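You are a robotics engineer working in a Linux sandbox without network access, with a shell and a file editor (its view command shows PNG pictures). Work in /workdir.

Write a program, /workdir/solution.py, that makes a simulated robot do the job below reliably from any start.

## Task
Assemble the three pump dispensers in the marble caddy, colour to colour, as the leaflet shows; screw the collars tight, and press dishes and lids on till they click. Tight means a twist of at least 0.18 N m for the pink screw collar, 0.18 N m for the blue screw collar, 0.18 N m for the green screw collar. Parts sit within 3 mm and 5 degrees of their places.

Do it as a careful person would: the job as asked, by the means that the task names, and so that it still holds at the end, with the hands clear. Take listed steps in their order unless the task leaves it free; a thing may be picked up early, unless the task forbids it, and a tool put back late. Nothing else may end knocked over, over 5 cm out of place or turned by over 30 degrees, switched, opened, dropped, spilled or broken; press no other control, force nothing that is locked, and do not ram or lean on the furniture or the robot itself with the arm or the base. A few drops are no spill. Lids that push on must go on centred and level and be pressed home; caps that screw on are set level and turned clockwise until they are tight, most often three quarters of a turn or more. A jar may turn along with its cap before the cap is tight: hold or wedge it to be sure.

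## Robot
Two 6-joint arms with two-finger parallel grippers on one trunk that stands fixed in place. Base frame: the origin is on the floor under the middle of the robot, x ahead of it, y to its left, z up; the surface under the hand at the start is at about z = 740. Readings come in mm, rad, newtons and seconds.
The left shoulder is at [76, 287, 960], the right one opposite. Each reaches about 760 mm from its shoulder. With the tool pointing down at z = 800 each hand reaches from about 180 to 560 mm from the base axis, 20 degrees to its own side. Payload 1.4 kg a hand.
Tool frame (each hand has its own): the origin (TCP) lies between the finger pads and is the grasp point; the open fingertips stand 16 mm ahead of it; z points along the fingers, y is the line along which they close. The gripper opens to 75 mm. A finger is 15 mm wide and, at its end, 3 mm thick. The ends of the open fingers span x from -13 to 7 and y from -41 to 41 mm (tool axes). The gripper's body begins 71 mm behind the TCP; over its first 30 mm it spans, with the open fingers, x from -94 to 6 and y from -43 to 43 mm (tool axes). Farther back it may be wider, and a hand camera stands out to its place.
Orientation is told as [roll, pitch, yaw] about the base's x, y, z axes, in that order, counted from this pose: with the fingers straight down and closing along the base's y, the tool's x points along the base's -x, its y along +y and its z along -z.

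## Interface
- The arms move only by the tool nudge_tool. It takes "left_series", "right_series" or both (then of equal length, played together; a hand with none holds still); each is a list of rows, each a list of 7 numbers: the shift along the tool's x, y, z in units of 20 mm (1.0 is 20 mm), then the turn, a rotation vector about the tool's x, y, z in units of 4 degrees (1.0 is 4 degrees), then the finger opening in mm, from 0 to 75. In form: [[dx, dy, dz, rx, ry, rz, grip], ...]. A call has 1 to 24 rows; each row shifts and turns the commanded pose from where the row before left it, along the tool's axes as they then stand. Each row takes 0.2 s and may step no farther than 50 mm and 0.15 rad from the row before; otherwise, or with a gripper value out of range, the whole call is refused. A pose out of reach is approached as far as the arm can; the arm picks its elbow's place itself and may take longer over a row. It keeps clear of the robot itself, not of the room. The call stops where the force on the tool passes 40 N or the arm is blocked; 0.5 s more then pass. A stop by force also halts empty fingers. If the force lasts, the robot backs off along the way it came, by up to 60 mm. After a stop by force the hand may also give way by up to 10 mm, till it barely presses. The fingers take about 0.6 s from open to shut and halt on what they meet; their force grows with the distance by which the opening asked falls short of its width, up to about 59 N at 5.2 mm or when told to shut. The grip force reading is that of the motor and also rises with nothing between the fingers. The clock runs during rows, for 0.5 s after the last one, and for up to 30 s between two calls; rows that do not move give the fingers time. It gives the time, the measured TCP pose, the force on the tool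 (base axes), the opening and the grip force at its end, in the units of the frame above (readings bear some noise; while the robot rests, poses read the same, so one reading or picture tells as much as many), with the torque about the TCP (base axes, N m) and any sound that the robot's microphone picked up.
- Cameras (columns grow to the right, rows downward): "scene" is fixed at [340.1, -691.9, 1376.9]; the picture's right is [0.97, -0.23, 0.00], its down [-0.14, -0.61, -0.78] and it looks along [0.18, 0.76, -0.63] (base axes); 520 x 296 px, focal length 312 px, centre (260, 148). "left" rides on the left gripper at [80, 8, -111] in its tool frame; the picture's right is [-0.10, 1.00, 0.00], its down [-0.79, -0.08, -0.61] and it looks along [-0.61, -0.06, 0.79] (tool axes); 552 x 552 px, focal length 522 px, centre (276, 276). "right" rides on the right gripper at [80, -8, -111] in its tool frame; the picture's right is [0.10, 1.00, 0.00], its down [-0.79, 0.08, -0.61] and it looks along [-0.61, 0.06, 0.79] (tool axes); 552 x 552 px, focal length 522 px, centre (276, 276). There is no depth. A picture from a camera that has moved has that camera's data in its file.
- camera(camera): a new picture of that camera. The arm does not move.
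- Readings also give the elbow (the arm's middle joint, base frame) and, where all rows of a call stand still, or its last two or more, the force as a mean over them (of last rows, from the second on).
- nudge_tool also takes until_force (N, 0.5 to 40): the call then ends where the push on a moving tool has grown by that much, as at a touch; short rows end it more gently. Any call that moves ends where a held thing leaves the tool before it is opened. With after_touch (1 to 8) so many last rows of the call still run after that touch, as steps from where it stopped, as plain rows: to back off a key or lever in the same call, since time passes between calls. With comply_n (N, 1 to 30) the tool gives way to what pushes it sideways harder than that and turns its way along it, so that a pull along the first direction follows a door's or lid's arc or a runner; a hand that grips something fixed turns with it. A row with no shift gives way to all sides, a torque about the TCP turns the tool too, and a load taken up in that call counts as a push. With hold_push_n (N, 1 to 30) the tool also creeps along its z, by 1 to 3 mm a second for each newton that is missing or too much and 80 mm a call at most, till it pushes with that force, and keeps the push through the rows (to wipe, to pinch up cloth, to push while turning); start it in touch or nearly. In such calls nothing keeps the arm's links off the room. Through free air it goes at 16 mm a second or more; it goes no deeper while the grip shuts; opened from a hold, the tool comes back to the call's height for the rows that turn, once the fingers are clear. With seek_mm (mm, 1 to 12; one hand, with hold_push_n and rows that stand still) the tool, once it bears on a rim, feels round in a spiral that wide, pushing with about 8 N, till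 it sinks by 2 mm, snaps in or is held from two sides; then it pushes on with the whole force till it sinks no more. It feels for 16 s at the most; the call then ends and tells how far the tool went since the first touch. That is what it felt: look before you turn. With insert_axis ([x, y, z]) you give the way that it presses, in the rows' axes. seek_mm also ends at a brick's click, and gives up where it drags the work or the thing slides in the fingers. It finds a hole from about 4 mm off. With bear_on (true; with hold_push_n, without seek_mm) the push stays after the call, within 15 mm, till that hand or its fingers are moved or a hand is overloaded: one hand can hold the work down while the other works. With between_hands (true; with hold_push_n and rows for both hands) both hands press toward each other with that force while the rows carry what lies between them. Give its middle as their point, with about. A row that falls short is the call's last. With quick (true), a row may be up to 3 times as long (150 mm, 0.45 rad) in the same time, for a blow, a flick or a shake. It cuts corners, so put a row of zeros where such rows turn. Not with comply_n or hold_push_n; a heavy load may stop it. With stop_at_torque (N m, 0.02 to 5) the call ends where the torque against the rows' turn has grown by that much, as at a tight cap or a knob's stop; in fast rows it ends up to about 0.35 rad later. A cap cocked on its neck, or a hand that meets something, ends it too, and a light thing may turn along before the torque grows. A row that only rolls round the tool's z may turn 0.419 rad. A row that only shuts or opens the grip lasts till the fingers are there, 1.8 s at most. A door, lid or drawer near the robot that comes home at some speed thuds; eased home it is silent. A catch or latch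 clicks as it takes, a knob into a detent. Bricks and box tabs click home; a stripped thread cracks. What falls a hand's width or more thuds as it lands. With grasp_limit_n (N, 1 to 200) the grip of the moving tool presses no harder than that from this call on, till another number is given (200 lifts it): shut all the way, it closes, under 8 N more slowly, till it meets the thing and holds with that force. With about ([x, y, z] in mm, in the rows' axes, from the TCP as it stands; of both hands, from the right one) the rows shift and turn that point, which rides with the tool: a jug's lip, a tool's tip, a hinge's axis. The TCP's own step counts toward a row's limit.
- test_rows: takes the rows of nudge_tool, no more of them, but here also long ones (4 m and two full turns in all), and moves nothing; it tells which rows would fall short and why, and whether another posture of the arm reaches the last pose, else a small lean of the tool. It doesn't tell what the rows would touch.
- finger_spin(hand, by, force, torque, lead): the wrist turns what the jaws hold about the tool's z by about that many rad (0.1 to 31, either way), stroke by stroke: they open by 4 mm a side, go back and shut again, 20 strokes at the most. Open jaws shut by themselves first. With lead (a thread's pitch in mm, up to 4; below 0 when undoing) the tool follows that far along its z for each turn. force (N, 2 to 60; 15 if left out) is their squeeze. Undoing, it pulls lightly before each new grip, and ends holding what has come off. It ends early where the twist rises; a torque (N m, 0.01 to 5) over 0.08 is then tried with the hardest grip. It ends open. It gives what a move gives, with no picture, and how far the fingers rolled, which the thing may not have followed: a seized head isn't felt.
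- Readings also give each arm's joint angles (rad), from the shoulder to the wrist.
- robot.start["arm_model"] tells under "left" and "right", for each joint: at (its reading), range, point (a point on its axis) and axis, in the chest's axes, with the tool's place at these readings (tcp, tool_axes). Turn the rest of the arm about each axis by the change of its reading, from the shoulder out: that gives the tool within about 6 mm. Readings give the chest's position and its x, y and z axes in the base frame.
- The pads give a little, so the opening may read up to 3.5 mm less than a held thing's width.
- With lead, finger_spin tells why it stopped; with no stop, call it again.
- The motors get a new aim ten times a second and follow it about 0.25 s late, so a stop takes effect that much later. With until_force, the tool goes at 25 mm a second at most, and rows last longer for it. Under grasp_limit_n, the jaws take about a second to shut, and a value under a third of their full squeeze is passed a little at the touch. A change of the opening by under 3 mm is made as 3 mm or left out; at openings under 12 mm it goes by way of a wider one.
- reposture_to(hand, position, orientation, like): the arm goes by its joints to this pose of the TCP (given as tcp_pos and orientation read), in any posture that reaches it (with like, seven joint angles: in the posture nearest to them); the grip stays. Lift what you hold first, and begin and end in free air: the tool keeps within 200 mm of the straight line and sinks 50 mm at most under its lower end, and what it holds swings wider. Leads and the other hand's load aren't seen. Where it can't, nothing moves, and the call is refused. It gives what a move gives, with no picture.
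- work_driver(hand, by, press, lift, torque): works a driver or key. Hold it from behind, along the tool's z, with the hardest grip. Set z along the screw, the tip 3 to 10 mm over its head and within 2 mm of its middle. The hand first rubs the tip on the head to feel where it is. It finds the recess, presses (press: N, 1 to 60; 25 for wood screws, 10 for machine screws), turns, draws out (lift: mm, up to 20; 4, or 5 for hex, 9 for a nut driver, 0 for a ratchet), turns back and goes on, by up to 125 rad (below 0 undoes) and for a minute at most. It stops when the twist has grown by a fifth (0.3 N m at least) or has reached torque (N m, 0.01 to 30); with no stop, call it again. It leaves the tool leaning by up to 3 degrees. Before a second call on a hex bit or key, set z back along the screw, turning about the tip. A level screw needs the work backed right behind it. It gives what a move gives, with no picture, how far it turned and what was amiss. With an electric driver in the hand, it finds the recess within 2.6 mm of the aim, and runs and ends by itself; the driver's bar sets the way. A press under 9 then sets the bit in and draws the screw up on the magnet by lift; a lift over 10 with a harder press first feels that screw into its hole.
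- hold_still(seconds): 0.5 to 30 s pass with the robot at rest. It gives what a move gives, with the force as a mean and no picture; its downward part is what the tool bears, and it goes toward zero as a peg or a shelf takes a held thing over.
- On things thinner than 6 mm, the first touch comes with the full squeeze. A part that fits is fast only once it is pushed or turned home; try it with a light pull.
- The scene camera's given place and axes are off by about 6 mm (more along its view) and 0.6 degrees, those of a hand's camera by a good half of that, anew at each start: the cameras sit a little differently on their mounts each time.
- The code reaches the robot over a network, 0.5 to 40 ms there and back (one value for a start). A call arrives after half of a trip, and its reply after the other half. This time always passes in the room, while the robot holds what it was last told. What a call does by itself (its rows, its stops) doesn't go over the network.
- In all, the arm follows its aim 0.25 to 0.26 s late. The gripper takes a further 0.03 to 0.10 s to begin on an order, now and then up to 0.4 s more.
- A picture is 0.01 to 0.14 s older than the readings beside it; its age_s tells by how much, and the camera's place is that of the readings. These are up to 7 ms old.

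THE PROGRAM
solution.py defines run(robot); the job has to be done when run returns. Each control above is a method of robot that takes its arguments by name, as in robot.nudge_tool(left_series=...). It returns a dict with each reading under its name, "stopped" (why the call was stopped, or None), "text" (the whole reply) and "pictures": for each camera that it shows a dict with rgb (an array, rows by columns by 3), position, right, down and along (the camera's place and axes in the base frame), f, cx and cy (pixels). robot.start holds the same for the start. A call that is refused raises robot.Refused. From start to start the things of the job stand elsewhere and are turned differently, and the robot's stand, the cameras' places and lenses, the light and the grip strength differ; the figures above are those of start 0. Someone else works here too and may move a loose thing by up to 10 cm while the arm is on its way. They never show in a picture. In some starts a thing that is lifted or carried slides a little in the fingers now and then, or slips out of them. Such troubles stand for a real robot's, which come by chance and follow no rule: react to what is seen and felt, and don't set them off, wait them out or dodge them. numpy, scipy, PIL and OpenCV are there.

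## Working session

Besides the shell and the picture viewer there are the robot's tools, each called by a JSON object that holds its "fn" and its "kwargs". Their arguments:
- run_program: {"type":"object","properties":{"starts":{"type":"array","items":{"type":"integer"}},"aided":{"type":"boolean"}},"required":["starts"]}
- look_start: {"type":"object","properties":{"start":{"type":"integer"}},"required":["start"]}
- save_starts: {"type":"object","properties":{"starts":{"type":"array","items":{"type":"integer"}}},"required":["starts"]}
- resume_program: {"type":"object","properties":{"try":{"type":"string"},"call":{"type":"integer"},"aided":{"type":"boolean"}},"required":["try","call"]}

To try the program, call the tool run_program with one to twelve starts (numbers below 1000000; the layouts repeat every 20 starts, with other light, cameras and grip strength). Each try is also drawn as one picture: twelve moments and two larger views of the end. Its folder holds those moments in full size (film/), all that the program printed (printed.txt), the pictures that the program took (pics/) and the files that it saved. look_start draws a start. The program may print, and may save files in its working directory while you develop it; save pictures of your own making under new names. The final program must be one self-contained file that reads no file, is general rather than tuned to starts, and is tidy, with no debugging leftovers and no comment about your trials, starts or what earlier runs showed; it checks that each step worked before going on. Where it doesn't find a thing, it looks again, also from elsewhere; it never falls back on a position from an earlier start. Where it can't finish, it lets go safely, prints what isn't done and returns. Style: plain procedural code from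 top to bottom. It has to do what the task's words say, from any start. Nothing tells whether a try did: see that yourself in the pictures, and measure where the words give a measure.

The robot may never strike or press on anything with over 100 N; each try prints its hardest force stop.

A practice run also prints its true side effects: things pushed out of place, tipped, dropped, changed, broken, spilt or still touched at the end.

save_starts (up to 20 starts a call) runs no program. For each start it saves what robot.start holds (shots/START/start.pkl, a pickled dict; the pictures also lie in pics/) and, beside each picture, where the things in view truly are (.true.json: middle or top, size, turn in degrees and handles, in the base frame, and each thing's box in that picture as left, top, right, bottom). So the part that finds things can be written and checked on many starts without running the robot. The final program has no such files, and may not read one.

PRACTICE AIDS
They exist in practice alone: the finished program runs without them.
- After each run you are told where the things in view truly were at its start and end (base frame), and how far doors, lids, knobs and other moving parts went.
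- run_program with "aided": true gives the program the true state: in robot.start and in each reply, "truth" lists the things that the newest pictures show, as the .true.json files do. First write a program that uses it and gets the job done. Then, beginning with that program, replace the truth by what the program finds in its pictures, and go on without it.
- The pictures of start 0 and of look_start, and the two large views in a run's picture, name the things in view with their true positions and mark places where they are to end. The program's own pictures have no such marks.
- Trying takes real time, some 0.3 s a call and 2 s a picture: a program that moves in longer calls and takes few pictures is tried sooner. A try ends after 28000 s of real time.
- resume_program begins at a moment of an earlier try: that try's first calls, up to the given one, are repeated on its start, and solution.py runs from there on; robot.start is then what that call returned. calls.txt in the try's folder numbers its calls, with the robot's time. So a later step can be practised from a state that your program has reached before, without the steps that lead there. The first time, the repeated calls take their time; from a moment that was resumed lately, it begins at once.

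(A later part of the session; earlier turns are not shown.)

```bash
cd /workdir && ls && wc -l dev/*.py && cat dev/build.sh
```

```text
__pycache__
dev
pics
py
runs
shots
solution.py
start0
   52 dev/cal_caddy.py
   51 dev/cal_finger.py
   34 dev/cal_kin.py
   53 dev/cal_parts.py
  147 dev/geo.py
   66 dev/harness.py
   34 dev/kin.py
   33 dev/lib0.py
    9 dev/mont.py
    7 dev/ov.py
  382 dev/p1.py
  216 dev/p2.py
  102 dev/p3.py
  114 dev/p4.py
   92 dev/p5.py
    6 dev/show_parts.py
   23 dev/t_vis.py
   35 dev/x1.py
   29 dev/x2.py
   29 dev/x3.py
   42 dev/x4.py
   39 dev/x5.py
   38 dev/x6.py
   44 dev/x7.py
 1677 total
#!/bin/bash
cd /workdir/dev; cat p[0-9].py "$@" > ../solution.py
```

```bash
cd /workdir && cat dev/p1.py
```

```text
"""Assemble three pump dispensers in the caddy: bottles, cores, collars, dishes, lids.

Each hand camera is calibrated on its own fingers and on the caddy.  Parts are then
found and followed by fitting their outlines to the pictures.  Lengths are in mm,
angles in rad, and poses are 4 x 4 matrices in the base frame unless named otherwise.
"""
from types import SimpleNamespace as Record

import cv2
import numpy as np
from scipy.spatial import ConvexHull
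from scipy.spatial.transform import Rotation

UP = np.array([0.0, 0.0, 1.0])
DEG = np.pi / 180
TABLE_Z, BOARD_Z = 740.0, 748.0
COLOURS = ("pink", "blue", "green")
TINTS = {"pink": 1, "blue": 2, "green": 3, "steel": 4}
LAST_ROW = 405                      # the gripper's body hides the picture from here on
RANDOM = np.random.default_rng(0)


class Trouble(Exception):
    """A step did not work out."""


# ---------------------------------------------------------------- geometry

def unit(v):
    return v / np.maximum(np.linalg.norm(v, axis=-1, keepdims=True), 1e-9)


def rot(vector):
    return cv2.Rodrigues(np.asarray(vector, float))[0]


def rotvec(matrix):
    return Rotation.from_matrix(matrix).as_rotvec()


def frame(place=(0, 0, 0), axes=np.eye(3)):
    pose = np.eye(4)
    pose[:3, :3], pose[:3, 3] = axes, place
    return pose


def upright(x, y, z, yaw=0.0):
    return frame((x, y, z), rot((0, 0, yaw)))


def inv(pose):
    return frame(-pose[:3, :3].T @ pose[:3, 3], pose[:3, :3].T)


def carry(pose, points):
    return np.asarray(points, float) @ pose[:3, :3].T + pose[:3, 3]


def bump(pose, step):
    """The pose shifted by step[:3] and turned about its own origin by step[3:]."""
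    return frame(pose[:3, 3] + step[:3], rot(step[3:]) @ pose[:3, :3])


def gap(a, b):
    """The step that bumps b into a."""
    return np.r_[a[:3, 3] - b[:3, 3], rotvec(a[:3, :3] @ b[:3, :3].T)]


def raised(pose, height):
    return frame(height * UP) @ pose


def yaw_of(pose):
    return np.arctan2(-pose[0, 1], pose[1, 1])


def lean_of(pose):
    return np.arccos(np.clip(pose[2, 2], -1, 1))


# ---------------------------------------------------------------- shapes
# A shape has edge samples (point, direction, the normals of its two faces, whether it
# shows only as an outline, whether it lies in a hole, length), convex solids that hide
# what is behind them, and points at which its colour shows.

def ring(half_x, half_y, radius, z, n=4, at=(0, 0)):
    """A rounded rectangle, or a circle if the radius fills it."""
    points = []
    for k, (sx, sy) in enumerate(((1, 1), (-1, 1), (-1, -1), (1, -1))):
        t = (k + np.arange(n + (half_x > radius)) / n) * np.pi / 2
        points.append(np.c_[at[0] + sx * (half_x - radius) + radius * np.cos(t),
                            at[1] + sy * (half_y - radius) + radius * np.sin(t), np.full(len(t), z)])
    return np.vstack(points)


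def circle(radius, z, n=12):
    return ring(radius, radius, radius, z, n)


def square(half, z, at=(0, 0)):
    return np.array([(at[0] + sx * half, at[1] + sy * half, z) for sx, sy in ((1, 1), (-1, 1), (-1, -1), (1, -1))])


def segments(a, b, face1, face2, outline=False, sunk=False, step=2.0):
    length = np.linalg.norm(b - a, axis=1)
    count = np.maximum(np.round(length / step), 1).astype(int)
    i = np.repeat(np.arange(len(a)), count)
    t = (np.arange(len(i)) - np.repeat(np.cumsum(count) - count, count) + 0.5) / count[i]
    ones = np.ones((len(a), 1))
    rest = np.c_[unit(b - a), face1 * ones, face2 * ones, outline * ones, sunk * ones, length / count]
    return np.c_[a[i] + t[:, None] * (b - a)[i], rest[i]]


def loop(points, face1, face2=None, **how):
    return segments(points, np.roll(points, -1, 0), face1, face1 if face2 is None else face2, **how)


def inward(points):
    return unit(np.cross(UP, np.roll(points, -1, 0) - points))


def stack(rings, kinds, step=2.0):
    """Edges of a body given by rings from the foot up; a ring is an (o)utline, a (c)rease or unseen (-)."""
    faces = [unit(np.cross(np.roll(a + b, -1, 0) - a - b, b - a + np.roll(b - a, -1, 0)))
             for a, b in zip(rings, rings[1:])]
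    edges = [loop(points, below, above, outline=kind == "o", step=step)
             for points, below, above, kind in zip(rings, [-UP] + faces, faces + [UP], kinds) if kind != "-"]
    edges += [segments(a, b, np.roll(face, 1, 0), face, outline=True, step=step)
              for a, b, face in zip(rings, rings[1:], faces) if b[0, 2] - a[0, 2] > 2.5]
    return np.vstack(edges)


def solid(*points):
    planes = ConvexHull(np.vstack(points)).equations
    return planes[np.unique(np.round(planes, 2), axis=0, return_index=True)[1]]


def lathe(profile, kinds, pieces, spots, extra=()):
    edges = stack([circle(r, z) for r, z in profile], kinds)
    solids = [solid(*[circle(*profile[k], 5) for k in piece]) for piece in pieces]
    return Record(edges=np.vstack([edges, *extra]), solids=solids, spots=np.vstack(spots), height=profile[-1][1],
                  radius=max(r for r, _ in profile), round=True)


def bottle_shape():
    body = [ring(23.0, 23.0, 4.4, 0), ring(24.1, 24.1, 5.5, 1.4), ring(24.1, 24.1, 5.5, 64.8), ring(19.5, 19.5, 1, 69.9)]
    bore, mouth = circle(7.8, 80.4), circle(9.1, 81.9)
    label = np.array([(24.1, -18.1, 34.6), (24.1, 18.1, 34.6), (24.1, 18.1, 48.9), (24.1, -18.1, 48.9)])
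    turns = [rot(UP * k * np.pi / 2) for k in range(4)]
    shape = lathe([(14, 69.9), (14, 79.8), (12.5, 81.9)], "-oo", [(0, 1, 2)], [square(17, 68), square(8, 69)],
                  [stack(body, "oooo"), loop(bore, unit(inward(bore) + UP), sunk=True),
                   loop(mouth, UP, unit(inward(mouth) + UP), outline=True)]
                  + [loop(label @ turn.T, turn[:, 0]) for turn in turns])
    shape.solids.append(solid(*body))
    shape.radius, shape.round = 31.0, False
    return shape


def caddy_shape():
    body = [ring(110, 42, 7.8, 0.6, 6), ring(110, 42, 7.8, 25, 6), ring(109, 41, 6.8, 26, 6)]
    edges = [stack(body, "ooo", step=3)]
    for x in WELLS:
        mouth, neck = square(25.9, 26, (x, WELL_Y)), square(24.3, 24.3, (x, WELL_Y))
        edges += [loop(ring(19.9, 4.95, 4, 26.1, at=(x, STRIPE_Y)), UP),
                  loop(mouth, UP, unit(inward(mouth) + UP), outline=True, step=3),
                  loop(neck, inward(neck), sunk=True, step=3)]
    spots = np.array([(x + dx, STRIPE_Y, 26) for x in WELLS for dx in (-12, 0, 12)], float)
    return Record(edges=np.vstack(edges), solids=[solid(*body)], spots=spots, height=26.0, radius=118.0, round=False)


def finger_shape(opening):
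    """Both fingers in the tool frame, as the hand camera sees them."""
    rim = np.array([(6.19, 17.88, -37.24), (5.91, 7.55, -11.77), (5.86, 2.65, 15.73), (5.01, 0.16, 15.76),
                    (-5.3, 0.13, 15.57), (-17.78, 0.15, 1.85), (-32.49, 1.13, -14.47)])
    root = np.array([(6, 3, -70), (6, 30, -70), (-80, 4, -70), (-5.3, 2.6, 15.5)])
    edges, solids = [], []
    for side in (-1, 1):
        points, back = (p * (1, side, 1) + (0, side * opening / 2, 0) for p in (rim, root))
        edges.append(segments(points[:-1], points[1:], -UP, -UP))
        solids += [solid(points[1:], [(6, side * (opening / 2 + 0.7), -12)]),
                   solid(points[[0, 1, 6]], back[:3], [(6, side * (opening / 2 + 0.7), -12)])]
    return Record(edges=np.vstack(edges), solids=solids, round=False)


WELLS, WELL_Y, WELL_FLOOR, STRIPE_Y = (-68.05, 0.0, 68.05), 4.0, 8.0, -32.1
SHAPES = {
    "caddy": caddy_shape(),
    "bottle": bottle_shape(),
    "core": lathe([(3, 0), (3, 49.8), (4.1, 49.8), (7.4, 52.9), (7.4, 62), (12.8, 62), (12.8, 63.8), (6.4, 63.8),
                   (6.4, 80.8), (3.95, 80.8), (3.95, 89), (3.05, 89.8)], "o-oo-oo-o-oo",
                  [(0, 1), (2, 3, 4), (5, 6), (7, 8), (9, 10, 11)], [circle(8, 63, 1), circle(2, 71, 1)]),
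    "collar": lathe([(18.75, 0.2), (18.75, 13.3), (16.55, 13.3), (16.55, 18), (15.55, 19.85)], "oo-oo",
                    [(0, 1), (2, 3, 4)], [circle(12, 18, 2)], [loop(circle(6.95, 19.85), UP)]),
    "dish": lathe([(7.05, 0.1), (7.05, 8.9), (14.8, 8.9), (14.8, 18)], "o-oo", [(0, 1), (2, 3)], [circle(7, 18, 2)],
                  [loop(circle(14.05, 18), UP, inward(circle(14.05, 18)), outline=True)]),
    "lid": lathe([(19.05, 0.2), (19.05, 36), (18, 38.05)], "ooo", [(0, 1, 2)], [circle(12, 36, 1), circle(12, 12, 1)]),
}


# ---------------------------------------------------------------- vision

def make_view(picture, pose):
    """A picture with its camera's pose, its colour classes and its distance to edges in 8 directions."""
    rgb = picture["rgb"].astype(np.float32)
    smooth = cv2.GaussianBlur(rgb, (0, 0), 1.1)
    r, g, b = np.moveaxis(smooth + 6, 2, 0)
    tint = np.zeros(r.shape, np.uint8)
    tint[(smooth.max(2) - smooth.min(2) < 0.2 * smooth.max(2))] = TINTS["steel"]
    tint[(g < 0.83 * r) & (b > 1.02 * g)] = TINTS["pink"]
    tint[(r < 0.7 * b) & (g < 0.92 * b)] = TINTS["blue"]
    tint[np.maximum(r, b) < 0.8 * g] = TINTS["green"]
    dx, dy = (cv2.Sobel(np.sqrt(smooth + 10), -1, *axis) for axis in ((1, 0), (0, 1)))
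    xx, xy, yy = (dx * dx).sum(2), (dx * dy).sum(2), (dy * dy).sum(2)
    angle, strength = 0.5 * np.arctan2(2 * xy, xx - yy), 100 * np.sqrt(xx + yy)
    edge = cv2.Canny((strength * np.cos(angle)).astype(np.int16), (strength * np.sin(angle)).astype(np.int16),
                     110, 200, L2gradient=True) > 0
    near = np.stack([cv2.distanceTransform((~edge | (np.cos(2 * angle - k * np.pi / 4) < 0.7)).astype(np.uint8),
                                           cv2.DIST_L2, 3) for k in range(8)])
    return Record(image=cv2.GaussianBlur(rgb, (0, 0), 0.7), tint=tint, near=np.minimum(near, 99), pose=pose,
                  f=picture["f"], centre=np.array([picture["cx"], picture["cy"]]) - 0.5, screens=[])


def pixels(view, points):
    seen = (points - view.pose[:3, 3]) @ view.pose[:3, :3]
    return seen[..., :2] / np.maximum(seen[..., 2:], 1) * view.f + view.centre


def in_picture(view, at):
    return (at > 4).all(-1) & (at < (view.tint.shape[1] - 5, LAST_ROW)).all(-1)


def lookup(table, at, *layer):
    at = np.clip(np.round(at).astype(int), 0, np.array(table.shape[:-3:-1]) - 1)
    return table[(*layer, at[..., 1], at[..., 0])]


def hidden(planes, points, eye, margin):
    """Whether a convex solid, grown by the margin, lies between each point and the eye."""
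    a = points @ planes[:, :3].T + planes[:, 3] - margin
    b = planes[:, :3] @ eye + planes[:, 3] - margin
    t = a / np.where(np.abs(a - b) < 1e-9, 1e-9, a - b)
    return np.maximum(np.where(a > b, t, 0).max(1), 0) < np.minimum(np.where(a < b, t, 1).min(1), 1)


def screened(view, points, screens):
    """Whether any of the screens (shape, pose, margin) hides each point."""
    covered = np.zeros(len(points), bool)
    for shape, pose, margin in list(view.screens) + list(screens):
        back = inv(pose)
        for planes in shape.solids:
            covered |= hidden(planes, carry(back, points), carry(back, view.pose[:3, 3]), margin)
    return covered


def outline(view, shape, pose, screens=()):
    """The edge samples that the camera can see: base points, pixels, picture normals and weights."""
    edges, eye = shape.edges, carry(inv(pose), view.pose[:3, 3])
    ray = unit(eye - edges[:, :3])
    face1, face2 = (edges[:, 6:9] * ray).sum(1), (edges[:, 9:12] * ray).sum(1)
    shown = np.where(edges[:, 12] > 0, face1 * face2 < 0, np.maximum(face1, face2) > 0.1)
    shown &= in_picture(view, pixels(view, carry(pose, edges[:, :3])))
    edges, ray = edges[shown], ray[shown]
    start = edges[:, :3] + ray * np.where(edges[:, 13:14] > 0, 1.8 / np.clip(ray[:, 2:], 0.25, 1), 0.3)
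    shown = ~screened(view, carry(pose, edges[:, :3]), screens)
    for planes in shape.solids:
        shown &= ~hidden(planes, start, eye, -0.1)
    edges = edges[shown]
    points = carry(pose, edges[:, :3])
    at = pixels(view, points)
    along = pixels(view, points + 0.1 * edges[:, 3:6] @ pose[:3, :3].T) - at
    weight = np.minimum(10 * np.linalg.norm(along, axis=1) * edges[:, 14], 6) / 6
    return points, at, unit(along)[:, ::-1] * (-1, 1), weight


def direction_bins(normals):
    return np.round(np.arctan2(normals[:, 1], normals[:, 0]) * 8 / np.pi).astype(int) % 8


def nearest_edges(view, at, normals, reach):
    """For each sample, how far along its normal the likeliest edge lies, and that edge's strength."""
    steps = np.arange(-reach - 1, reach + 1.01, 0.5)
    line = at[:, None] + steps[None, :, None] * normals[:, None]
    across = (normals[:, ::-1] * (1, -1))[:, None]
    shade = sum(cv2.remap(view.image, (line + k * across).astype(np.float32), None, cv2.INTER_LINEAR,
                          borderMode=cv2.BORDER_REPLICATE) for k in (-1.5, 0, 1.5)) / 3
    slope, steps = np.linalg.norm(shade[:, 2:] - shade[:, :-2], axis=2), steps[2:-2]
    before, middle, after = slope[:, :-2], slope[:, 1:-1], slope[:, 2:]
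    merit = np.where((middle > before) & (middle >= after), np.sqrt(middle) * np.exp(-(steps / reach) ** 2), 0)
    best = np.arange(len(at)), merit.argmax(1)
    fine = 0.25 * (before - after)[best] / np.minimum((before - 2 * middle + after)[best], -1e-6)
    found = merit[best] > 0
    return (steps[best[1]] + fine) * found, middle[best] * found


def refine(view, shape, pose, prior, spread, screens=(), reaches=(5, 3, 2, 2)):
    """Least-squares fit of a shape's pose to the picture's edges; spread is the prior's doubt per axis."""
    stiffness = np.diag(np.asarray(spread, float) ** -2)
    for reach in reaches:
        points, at, normals, weight = outline(view, shape, pose, screens)
        if weight.sum() < 12:
            return Record(pose=pose, quality=0.0, support=0.0, doubt=np.diag(np.square(spread)))
        offset, strength = nearest_edges(view, at, normals, reach)
        seen = carry(inv(view.pose), points)
        pull = view.f * np.c_[normals, -(normals * seen[:, :2]).sum(1) / seen[:, 2]] / seen[:, 2:] @ view.pose[:3, :3].T
        slopes = np.c_[pull, np.cross(points - pose[:3, 3], pull)]
        step, strayed = np.zeros(6), gap(pose, prior)
        for scale in reach * np.array([0.8, 0.6, 0.4, 0.3, 0.25]):
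            trust = weight * strength ** 2 / (strength ** 2 + 64) / (1 + ((offset - slopes @ step) / scale) ** 2) ** 2
            weighted = slopes.T * trust * (2 / reach) ** 2
            step = np.linalg.solve(weighted @ slopes + stiffness, weighted @ offset - stiffness @ strayed)
        pose = bump(pose, step)
    agree = weight * (np.abs(offset - slopes @ step) < 1.0) * (strength > 3)
    every, agreed = ((pull.T * w) @ pull + np.eye(3) for w in (weight, agree))
    weakest = np.linalg.eigvals(np.linalg.solve(every, agreed)).real.min()
    return Record(pose=pose, quality=0.5 * (weakest + agree.sum() / weight.sum()), support=agree.sum(),
                  doubt=np.linalg.inv(weighted @ slopes + stiffness))


def coarse(view, shape, prior, spread, screens):
    """Home in on the pose by drawing many near the prior and keeping those that lie best on edges."""
    points, at, normals, weight = outline(view, shape, prior, screens)
    if len(points) < 12:
        return prior
    some = RANDOM.choice(len(points), 120, p=weight / weight.sum())
    arms, bins = points[some] - prior[:3, 3], direction_bins(normals[some])
    spread = np.asarray(spread, float)
    steps = RANDOM.normal(size=(600, 6)) * spread
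    for blur in (8, 6, 4, 3, 2.5, 2, 2):
        moved = prior[:3, 3] + steps[:, None, :3] + arms @ Rotation.from_rotvec(steps[:, 3:]).as_matrix().swapaxes(1, 2)
        distance = lookup(view.near, pixels(view, moved), bins)
        merit = (1 / (1 + (distance / blur) ** 2)).mean(1) - 0.002 * ((steps / spread) ** 2).sum(1)
        best = steps[np.argsort(-merit)[:20]]
        scatter = (best - best.mean(0))[RANDOM.integers(20, size=(2, 280))]
        steps = np.vstack([best, best[RANDOM.integers(10, size=280)] + 0.5 * (scatter[0] - scatter[1])
                           + RANDOM.normal(size=(280, 6)) * spread * 0.015 * blur])
    return bump(prior, best[0])


def locate(view, shape, prior, spread, screens=(), tries=3):
    """The best fit of a shape near the prior pose."""
    fits = [refine(view, shape, prior, prior, spread, screens)]
    for _ in range(tries):
        if max(fit.quality for fit in fits) > 0.9:
            break
        fits.append(refine(view, shape, coarse(view, shape, prior, spread, screens), prior, spread, screens))
    return max(fits, key=lambda fit: fit.quality * fit.support ** 0.2)


def tint_share(view, shape, pose, tint, screens=()):
    """The share of the shape's unhidden colour spots that show the tint."""
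    points = carry(pose, shape.spots)
    at = pixels(view, points)
    shown = in_picture(view, at) & ~screened(view, points, screens)
    return (lookup(view.tint, at) == tint)[shown].mean() if shown.any() else 0.0


def scan(view, shape, tint, middle, reach, yaws=(0.0,), count=4):
    """The likeliest upright poses of a shape on the level of middle, within reach of it."""
    offsets = np.stack(np.meshgrid(np.arange(-21, 22, 3.0), np.arange(-21, 22, 3.0), [0.0]), -1).reshape(-1, 3)
    tiles = np.arange(-np.ceil(reach / 45 - 0.5), np.ceil(reach / 45 + 0.5)) * 45
    found = []
    for dx in tiles:
        for dy in tiles:
            for yaw in yaws:
                pose = upright(middle[0] + dx, middle[1] + dy, middle[2], yaw)
                at = pixels(view, carry(pose, shape.spots) + offsets[:, None])
                share = ((lookup(view.tint, at) == tint) & in_picture(view, at)).mean(1)
                if share.max() < 0.45:
                    continue
                points, _, normals, weight = outline(view, shape, pose)
                if weight.sum() < 12:
                    continue
                shifts, share = offsets[share >= 0.45], share[share >= 0.45]
                distance = lookup(view.near, pixels(view, points + shifts[:, None]), direction_bins(normals))
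                merit = 1 / (1 + (distance / 4) ** 2) @ weight / (weight.sum() + 10) + 0.3 * share
                found.append((merit.max(), frame(shifts[merit.argmax()]) @ pose))
    poses = []
    for _, pose in sorted(found, key=lambda item: -item[0]):
        if len(poses) < count and all(np.linalg.norm(gap(pose, other)[:3]) > 10 for other in poses):
            poses.append(pose)
    return poses
```

```bash
cd /workdir && cat dev/p2.py dev/p3.py
```

```text
# ---------------------------------------------------------------- arms
# The readings come from the motors.  An arm's errors (joint offsets, sag under gravity,
# and small misplacements of its base and its tool) turn them into the true tool pose.

JOINTS = [0, 1, 3, 4, 5, 6]         # the readings also list a joint that the arm doesn't have
DOWN = np.diag([-1.0, 1.0, -1.0])
LINK_WEIGHTS = np.array([0, 13.7, 9.8, 4.4, 3.4, 5.9]) / 1000
ERROR_DOUBT = np.r_[[0.03] * 6, [1e-6, 0.002, 0.002, 0.006, 0.008, 0.002], [2.0] * 3, [0.008] * 3, [0.7] * 3, [0.004] * 3]
JOINT_PLAY = 0.0015
STIFFNESS = np.array([80, 80, 80, 10, 10, 10]) * 1000.0     # N mm / rad
PINCH = np.array([0.0, 0.0, 10.0])  # where the fingers hold a part, in the tool frame


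def nearest_rotation(columns):
    return Rotation.from_matrix(np.transpose(columns)).as_matrix()


def picture_pose(picture):
    return frame(picture["position"], nearest_rotation([picture[axis] for axis in ("right", "down", "along")]))


def read_pose(reply, side):
    return frame(reply[side + "_tcp_pos"], Rotation.from_euler("xyz", reply[side + "_orientation"]).as_matrix() @ DOWN)


def make_arm(robot, side):
    start = robot.start
    model = {key: np.array(value) for key, value in start["arm_model"][side].items()}
    chest = frame(start["chest position"], nearest_rotation(start["chest axes"]))
    mount = inv(read_pose(start, side)) @ picture_pose(start["pictures"][side])
    arm = Record(robot=robot, side=side, sign=1 if side == "left" else -1, rest=model["at"][JOINTS],
                 limits=model["range"][JOINTS], pivots=carry(chest, model["point"][JOINTS]),
                 axes=unit(model["axis"][JOINTS]) @ chest[:3, :3].T, given_mount=mount, mount=mount,
                 rest_tool=chest @ frame(model["tcp"], nearest_rotation(model["tool_axes"])),
                 errors=np.zeros(24), grip=75.0, held=None)
    note_reply(arm, start)
    arm.aim, arm.lag = arm.q, np.zeros(6)
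    return arm


def forward(arm, q):
    """The tool pose at these joint angles, its rate of change per joint, and the joints' places."""
    pose, axes, pivots = np.eye(4), np.empty((6, 3)), np.empty((6, 3))
    for k in range(6):
        axes[k], pivots[k] = pose[:3, :3] @ arm.axes[k], carry(pose, arm.pivots[k])
        turn = rot(arm.axes[k] * (q[k] - arm.rest[k]))
        pose = pose @ frame(arm.pivots[k] - turn @ arm.pivots[k], turn)
    pose = pose @ arm.rest_tool
    return pose, np.c_[np.cross(axes, pose[:3, 3] - pivots), axes].T, pivots


def gravity_torques(arm, q):
    pose, rates, pivots = forward(arm, q)
    middles = np.vstack([(pivots[:3] + pivots[1:4]) / 2, pivots[4:], carry(pose, (-44, 0, -100))])
    return np.array([LINK_WEIGHTS[k:] @ np.cross(UP, middles[k:] - pivots[k]) @ rates[3:, k] for k in range(6)])


def true_chain(arm, q):
    """The true tool pose at these joint readings, and its rate of change per joint."""
    offsets, sag, base, tool = arm.errors.reshape(4, 6)
    pose, rates, _ = forward(arm, q + offsets + sag * gravity_torques(arm, q))
    foot = frame(arm.pivots[0])
    return bump(foot, base) @ inv(foot) @ pose @ bump(np.eye(4), tool), rates


def tool_pose(arm):
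    return true_chain(arm, arm.q)[0]


def solve_joints(arm, goal, q, chain=forward):
    """The joint angles near q at which the chain reaches the goal, or None."""
    scale = np.array([1, 1, 1, 200, 200, 200])
    for _ in range(25):
        pose, rates = chain(arm, q)[:2]
        miss, rates = gap(goal, pose) * scale, rates * scale[:, None]
        if np.linalg.norm(miss) < 0.02:
            return q
        change = np.linalg.solve(rates.T @ rates + 4 * np.eye(6), rates.T @ miss)
        q = np.clip(q + change * min(1, 0.4 / np.abs(change).max()), *arm.limits.T)
    return None


def note_pose(arm, pose):
    q = solve_joints(arm, pose, arm.q)
    if q is not None:
        arm.q = q


def note_reply(arm, reply):
    arm.reply, arm.q = reply, np.array(reply[arm.side + "_joint angles"])[JOINTS]
    arm.opening = reply[arm.side + "_opening"]
    note_pose(arm, read_pose(reply, arm.side))


def look(arm):
    """A new view from the arm's camera, in which the fingers hide what is behind them."""
    picture = arm.robot.camera(camera=arm.side)["pictures"][arm.side]
    note_pose(arm, picture_pose(picture) @ inv(arm.given_mount))
    tool = tool_pose(arm)
    view = make_view(picture, tool @ arm.mount)
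    view.screens = [(finger_shape(arm.opening), tool, 0.7)]
    return view


def joint_path(arm, goals, step, turn):
    """Joint readings along straight lines through the goals, or None where the arm can't follow."""
    path, here = [arm.q], tool_pose(arm)
    for goal in goals:
        way = gap(goal, here)
        count = int(max(np.linalg.norm(way[:3]) / step, np.linalg.norm(way[3:]) / turn)) + 1
        for k in range(count):
            path.append(solve_joints(arm, bump(here, way * (k + 1) / count), path[-1], true_chain))
            if path[-1] is None:
                return None
        here = goal
    return path[1:]


def yielding(arm, q):
    """How far each joint's aim has to lead it for the fingers to press straight down with one newton."""
    tool, rates, _ = forward(arm, q)
    return rates.T @ np.r_[-UP, np.cross(tool[:3, :3] @ PINCH, -UP)] / STIFFNESS


def follow(arm, path, push=0.0, **options):
    """Lead the joints along a path, pressing down with push (N, or one value for each step); the reason for a stop."""
    aims = [arm.aim] + [q + arm.lag + force * yielding(arm, q) for q, force in zip(path, np.broadcast_to(push, len(path)))]
    rows = []
    for a, b in zip(aims, aims[1:]):
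        way = gap(forward(arm, b)[0], forward(arm, a)[0])
        count = int(max(np.linalg.norm(way[:3]) / 45, np.linalg.norm(way[3:]) / 0.14)) + 1
        poses = [forward(arm, q)[0] for q in np.linspace(a, b, count + 1)]
        steps = [inv(start) @ end for start, end in zip(poses, poses[1:])]
        rows += [[*(s[:3, 3] / 20).tolist(), *(rotvec(s[:3, :3]) / (4 * DEG)).tolist(), float(arm.grip)] for s in steps]
    arm.aim = aims[-1]
    for k in range(0, len(rows), 24):
        note_reply(arm, arm.robot.nudge_tool(**{arm.side + "_series": rows[k:k + 24]}, **options))
        if arm.reply["stopped"]:
            arm.aim, arm.lag = arm.q, np.zeros(6)
            break
    return arm.reply["stopped"]


def path_to(arm, *goals, step=30.0, turn=0.12):
    path = joint_path(arm, goals, step, turn)
    if path is None:
        raise Trouble(f"the {arm.side} hand can't reach that far")
    return path + path[-1:]


def move(arm, *goals, step=30.0, turn=0.12):
    """Lead the tool through free air along straight lines, and learn how far the joints trail their aims."""
    if follow(arm, path_to(arm, *goals, step=step, turn=turn)):
        raise Trouble(f"the {arm.side} hand was stopped on its way")
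    arm.lag = arm.aim - arm.q


def hand_axes(tilt, yaw, roll=0.0):
    """Tool axes with the fingers pitched forward by tilt from straight down, heading along yaw."""
    return rot(UP * yaw) @ rot((0, -tilt, 0)) @ rot((roll, 0, 0)) @ DOWN


def bearing(arm, point):
    return np.arctan2(*(np.asarray(point)[:2] - arm.pivots[0, :2])[::-1])


def viewpoint(arm, point, distance, tilt, swing, roll=0.0):
    """The tool pose that shows the point in the clear part of the picture; swing counts from the arm's bearing."""
    axes = hand_axes(tilt, bearing(arm, point) + swing, roll)
    return frame(point - axes @ (distance * np.array([-0.42, 0, 0.907]) + arm.given_mount[:3, 3]), axes)


# ---------------------------------------------------------------- calibration

def lever(point, pivot, axes=np.eye(3)):
    """How a shift and turn about the pivot, along the given axes, move a frame at the point."""
    return np.block([[axes, np.cross(axes.T, point - pivot).T], [np.zeros((3, 3)), axes]])


def fit_mount(arm, view, mounts):
    """Place the camera on the hand by the outline of the fingers."""
    given = view.pose @ inv(arm.given_mount)
    bare, fingers = Record(**{**vars(view), "screens": []}), finger_shape(arm.opening)
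    spread = (4, 4, 4, 0.005, 0.005, 0.005)
    fit = refine(bare, fingers, view.pose @ inv(arm.mount), given, spread)
    if fit.quality < 0.85:
        fit = locate(bare, fingers, given, spread, tries=6)
    if fit.quality > 0.85:
        mounts.append(gap(inv(fit.pose) @ view.pose, arm.given_mount))
        arm.mount = bump(arm.given_mount, np.median(mounts, axis=0))
        view.screens = [(fingers, view.pose @ inv(arm.mount), 0.7)]


def fit_errors(arm, sightings):
    """Fit the arm's errors to sightings of the caddy; its pose, and how badly each sighting agrees."""
    arm.errors = np.zeros(24)
    first = true_chain(arm, sightings[0].q)[0] @ arm.mount @ sightings[0].seen
    caddy = upright(first[0, 3], first[1, 3], TABLE_Z, yaw_of(first))
    slides = np.eye(6)[:, [0, 1, 5]]
    stiffness = np.diag(np.r_[ERROR_DOUBT ** -2, 0, 0, 0])
    for _ in range(4):
        normal, pull, misfits = stiffness.copy(), stiffness @ np.r_[arm.errors, 0, 0, 0], []
        for sighting in sightings:
            tool, rates = true_chain(arm, sighting.q)
            seen = tool @ arm.mount @ sighting.seen
            joints = lever(seen[:3, 3], tool[:3, 3]) @ rates
            slopes = np.c_[joints, joints * gravity_torques(arm, sighting.q), lever(seen[:3, 3], arm.pivots[0]),
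                           lever(seen[:3, 3], tool[:3, 3], tool[:3, :3]), -slides]
            trust = np.linalg.inv(sighting.doubt + JOINT_PLAY ** 2 * joints @ joints.T + np.diag([0.05] * 3 + [1e-6] * 3))
            miss = gap(seen, caddy)
            normal, pull = normal + slopes.T @ trust @ slopes, pull + slopes.T @ trust @ miss
            misfits.append(np.sqrt(miss @ trust @ miss / 6))
        change = -np.linalg.solve(normal, pull)
        arm.errors, caddy = arm.errors + change[:24], bump(caddy, slides @ change[24:])
    return caddy, np.array(misfits)

# ---------------------------------------------------------------- finding things

KINDS = ("bottle", "core", "collar", "dish", "lid")
LEVELS = {"caddy": (TABLE_Z,), "core": (BOARD_Z + 2,)}
HEADINGS = {"caddy": np.arange(-130, -49, 4) * DEG, "bottle": np.arange(0, 90, 15) * DEG}


def make_things():
    things = {(kind, colour): Record(kind=kind, colour=colour, name=f"{colour} {kind}", shape=SHAPES[kind], pose=None,
                                     fitted=False, tint=TINTS["steel" if kind == "dish" else colour])
              for kind in KINDS for colour in COLOURS}
    things["caddy"] = Record(kind="caddy", colour=None, name="caddy", shape=SHAPES["caddy"], pose=None, fitted=False,
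                             tint=np.repeat([TINTS[colour] for colour in COLOURS], 3))
    return things


def screens_for(things, thing):
    """All other known things, as what may hide this one."""
    return [(other.shape, other.pose, 0.5) for other in things.values() if other is not thing and other.pose is not None]


def spot(view, things, thing, middle, reach, doubt=2.0):
    """The best fit of a loose thing that stands within reach of middle, or None."""
    screens, best = screens_for(things, thing), None
    spread = (3 + doubt, 3 + doubt, doubt, 0.004 * doubt, 0.004 * doubt, 0.001 if thing.shape.round else 0.1)
    taken = [other.pose[:2, 3] for other in things.values()
             if other is not thing and other.pose is not None and other.kind == thing.kind]
    for level in LEVELS.get(thing.kind, (BOARD_Z, TABLE_Z)):
        for guess in scan(view, thing.shape, thing.tint, (*middle[:2], level), reach, HEADINGS.get(thing.kind, (0.0,)), 6):
            if all(np.linalg.norm(guess[:2, 3] - place) > 25 for place in taken):
                fit = locate(view, thing.shape, guess, spread, screens, tries=1 + int(doubt) // 2)
                if fit.quality > 0.65 and tint_share(view, thing.shape, fit.pose, thing.tint, screens) > 0.6:
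                    fit.merit = fit.quality * fit.support ** 0.2
                    best = fit if best is None or fit.merit > best.merit else best
    return best


def add_rail(things):
    """The cores stand in a rail, which the hand has to keep off."""
    places = np.array([things["core", colour].pose[:2, 3] for colour in COLOURS])
    along = np.linalg.svd(places - places.mean(0))[2][0]
    shape = Record(solids=[solid(ring(115, 14, 1, 0), ring(115, 14, 1, 36))], height=36.0)
    things["rail"] = Record(kind="rail", colour=None, shape=shape, fitted=False,
                            pose=upright(*places.mean(0), BOARD_Z, np.arctan2(along[1], along[0])))


def rest_pose(arm):
    return frame((290, arm.sign * 330, 990), hand_axes(10 * DEG, 0))


def calibrate(arm, things):
    """Look at the caddy from many sides until the last sightings agree on the arm's errors."""
    caddy, mounts, sightings = things["caddy"], [], []
    middle = np.array([480.0, 0, TABLE_Z]) if caddy.pose is None else caddy.pose[:3, 3]
    stances = [(300, 15, 10, 0), (230, 30, -25, 6), (210, 35, -50, -6), (230, 15, -35, -8), (210, 35, 10, 0),
               (220, 25, 45, 8), (240, 10, 25, -5), (200, 35, 35, -6)]
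    for k in range(30):
        distance, *angles = stances[k % len(stances)] * np.array([1, DEG, DEG * arm.sign, DEG])
        goal = viewpoint(arm, middle + 20 * UP, distance, *angles)
        goal[2, 3] = max(goal[2, 3], 815)
        if joint_path(arm, [goal], 30, 0.12) is None:
            continue
        move(arm, goal)
        view = look(arm)
        fit_mount(arm, view, mounts)
        doubt = 8.0 if len(sightings) < 3 else 3.0
        fit = None if caddy.pose is None else locate(view, caddy.shape, caddy.pose, doubt * np.repeat([1.2, 0.004], 3), tries=5)
        if fit is None or fit.quality < 0.65:
            fit = spot(view, things, caddy, middle, 160, doubt)
        trace(k, fit and (round(fit.quality, 2), round(fit.support), fit.pose[:3, 3]), len(mounts))
        if fit is None:
            continue
        sightings.append(Record(q=arm.q, seen=inv(view.pose) @ fit.pose, doubt=fit.doubt))
        caddy.pose, misfits = fit_errors(arm, sightings)
        while misfits.max() > 2.5:
            trace("drop", misfits)
            del sightings[0]
            caddy.pose, misfits = fit_errors(arm, sightings)
        middle = caddy.pose[:3, 3]
        if len(sightings) >= 8 and mounts:
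            trace(misfits, fmt(gap(arm.mount, arm.given_mount)), arm.errors[:6] / DEG)
            return
    raise Trouble(f"the {arm.side} camera could not be calibrated on the caddy")


def survey(arm, things, kinds):
    """Find the parts of these kinds on the arm's side of the table."""
    wanted = [things[kind, colour] for kind in kinds for colour in COLOURS]
    for x, y, swing in ((440, 270, 0), (420, 380, -10), (440, 330, 30), (440, 230, -30), (500, 300, -10), (380, 300, 10)):
        middle = np.array([x, arm.sign * y, BOARD_Z + 20])
        move(arm, viewpoint(arm, middle, 340, 10 * DEG, swing * DEG))
        view = look(arm)
        for thing in wanted:
            if thing.pose is None:
                fit = spot(view, things, thing, middle, 200)
                trace(thing.name, fit and (round(fit.quality, 2), round(fit.support), fit.pose[:3, 3], round(yaw_of(fit.pose) / DEG)))
                if fit:
                    thing.pose = fit.pose
        if all(thing.pose is not None for thing in wanted):
            return
    raise Trouble("not found: " + ", ".join(thing.name for thing in wanted if thing.pose is None))
```

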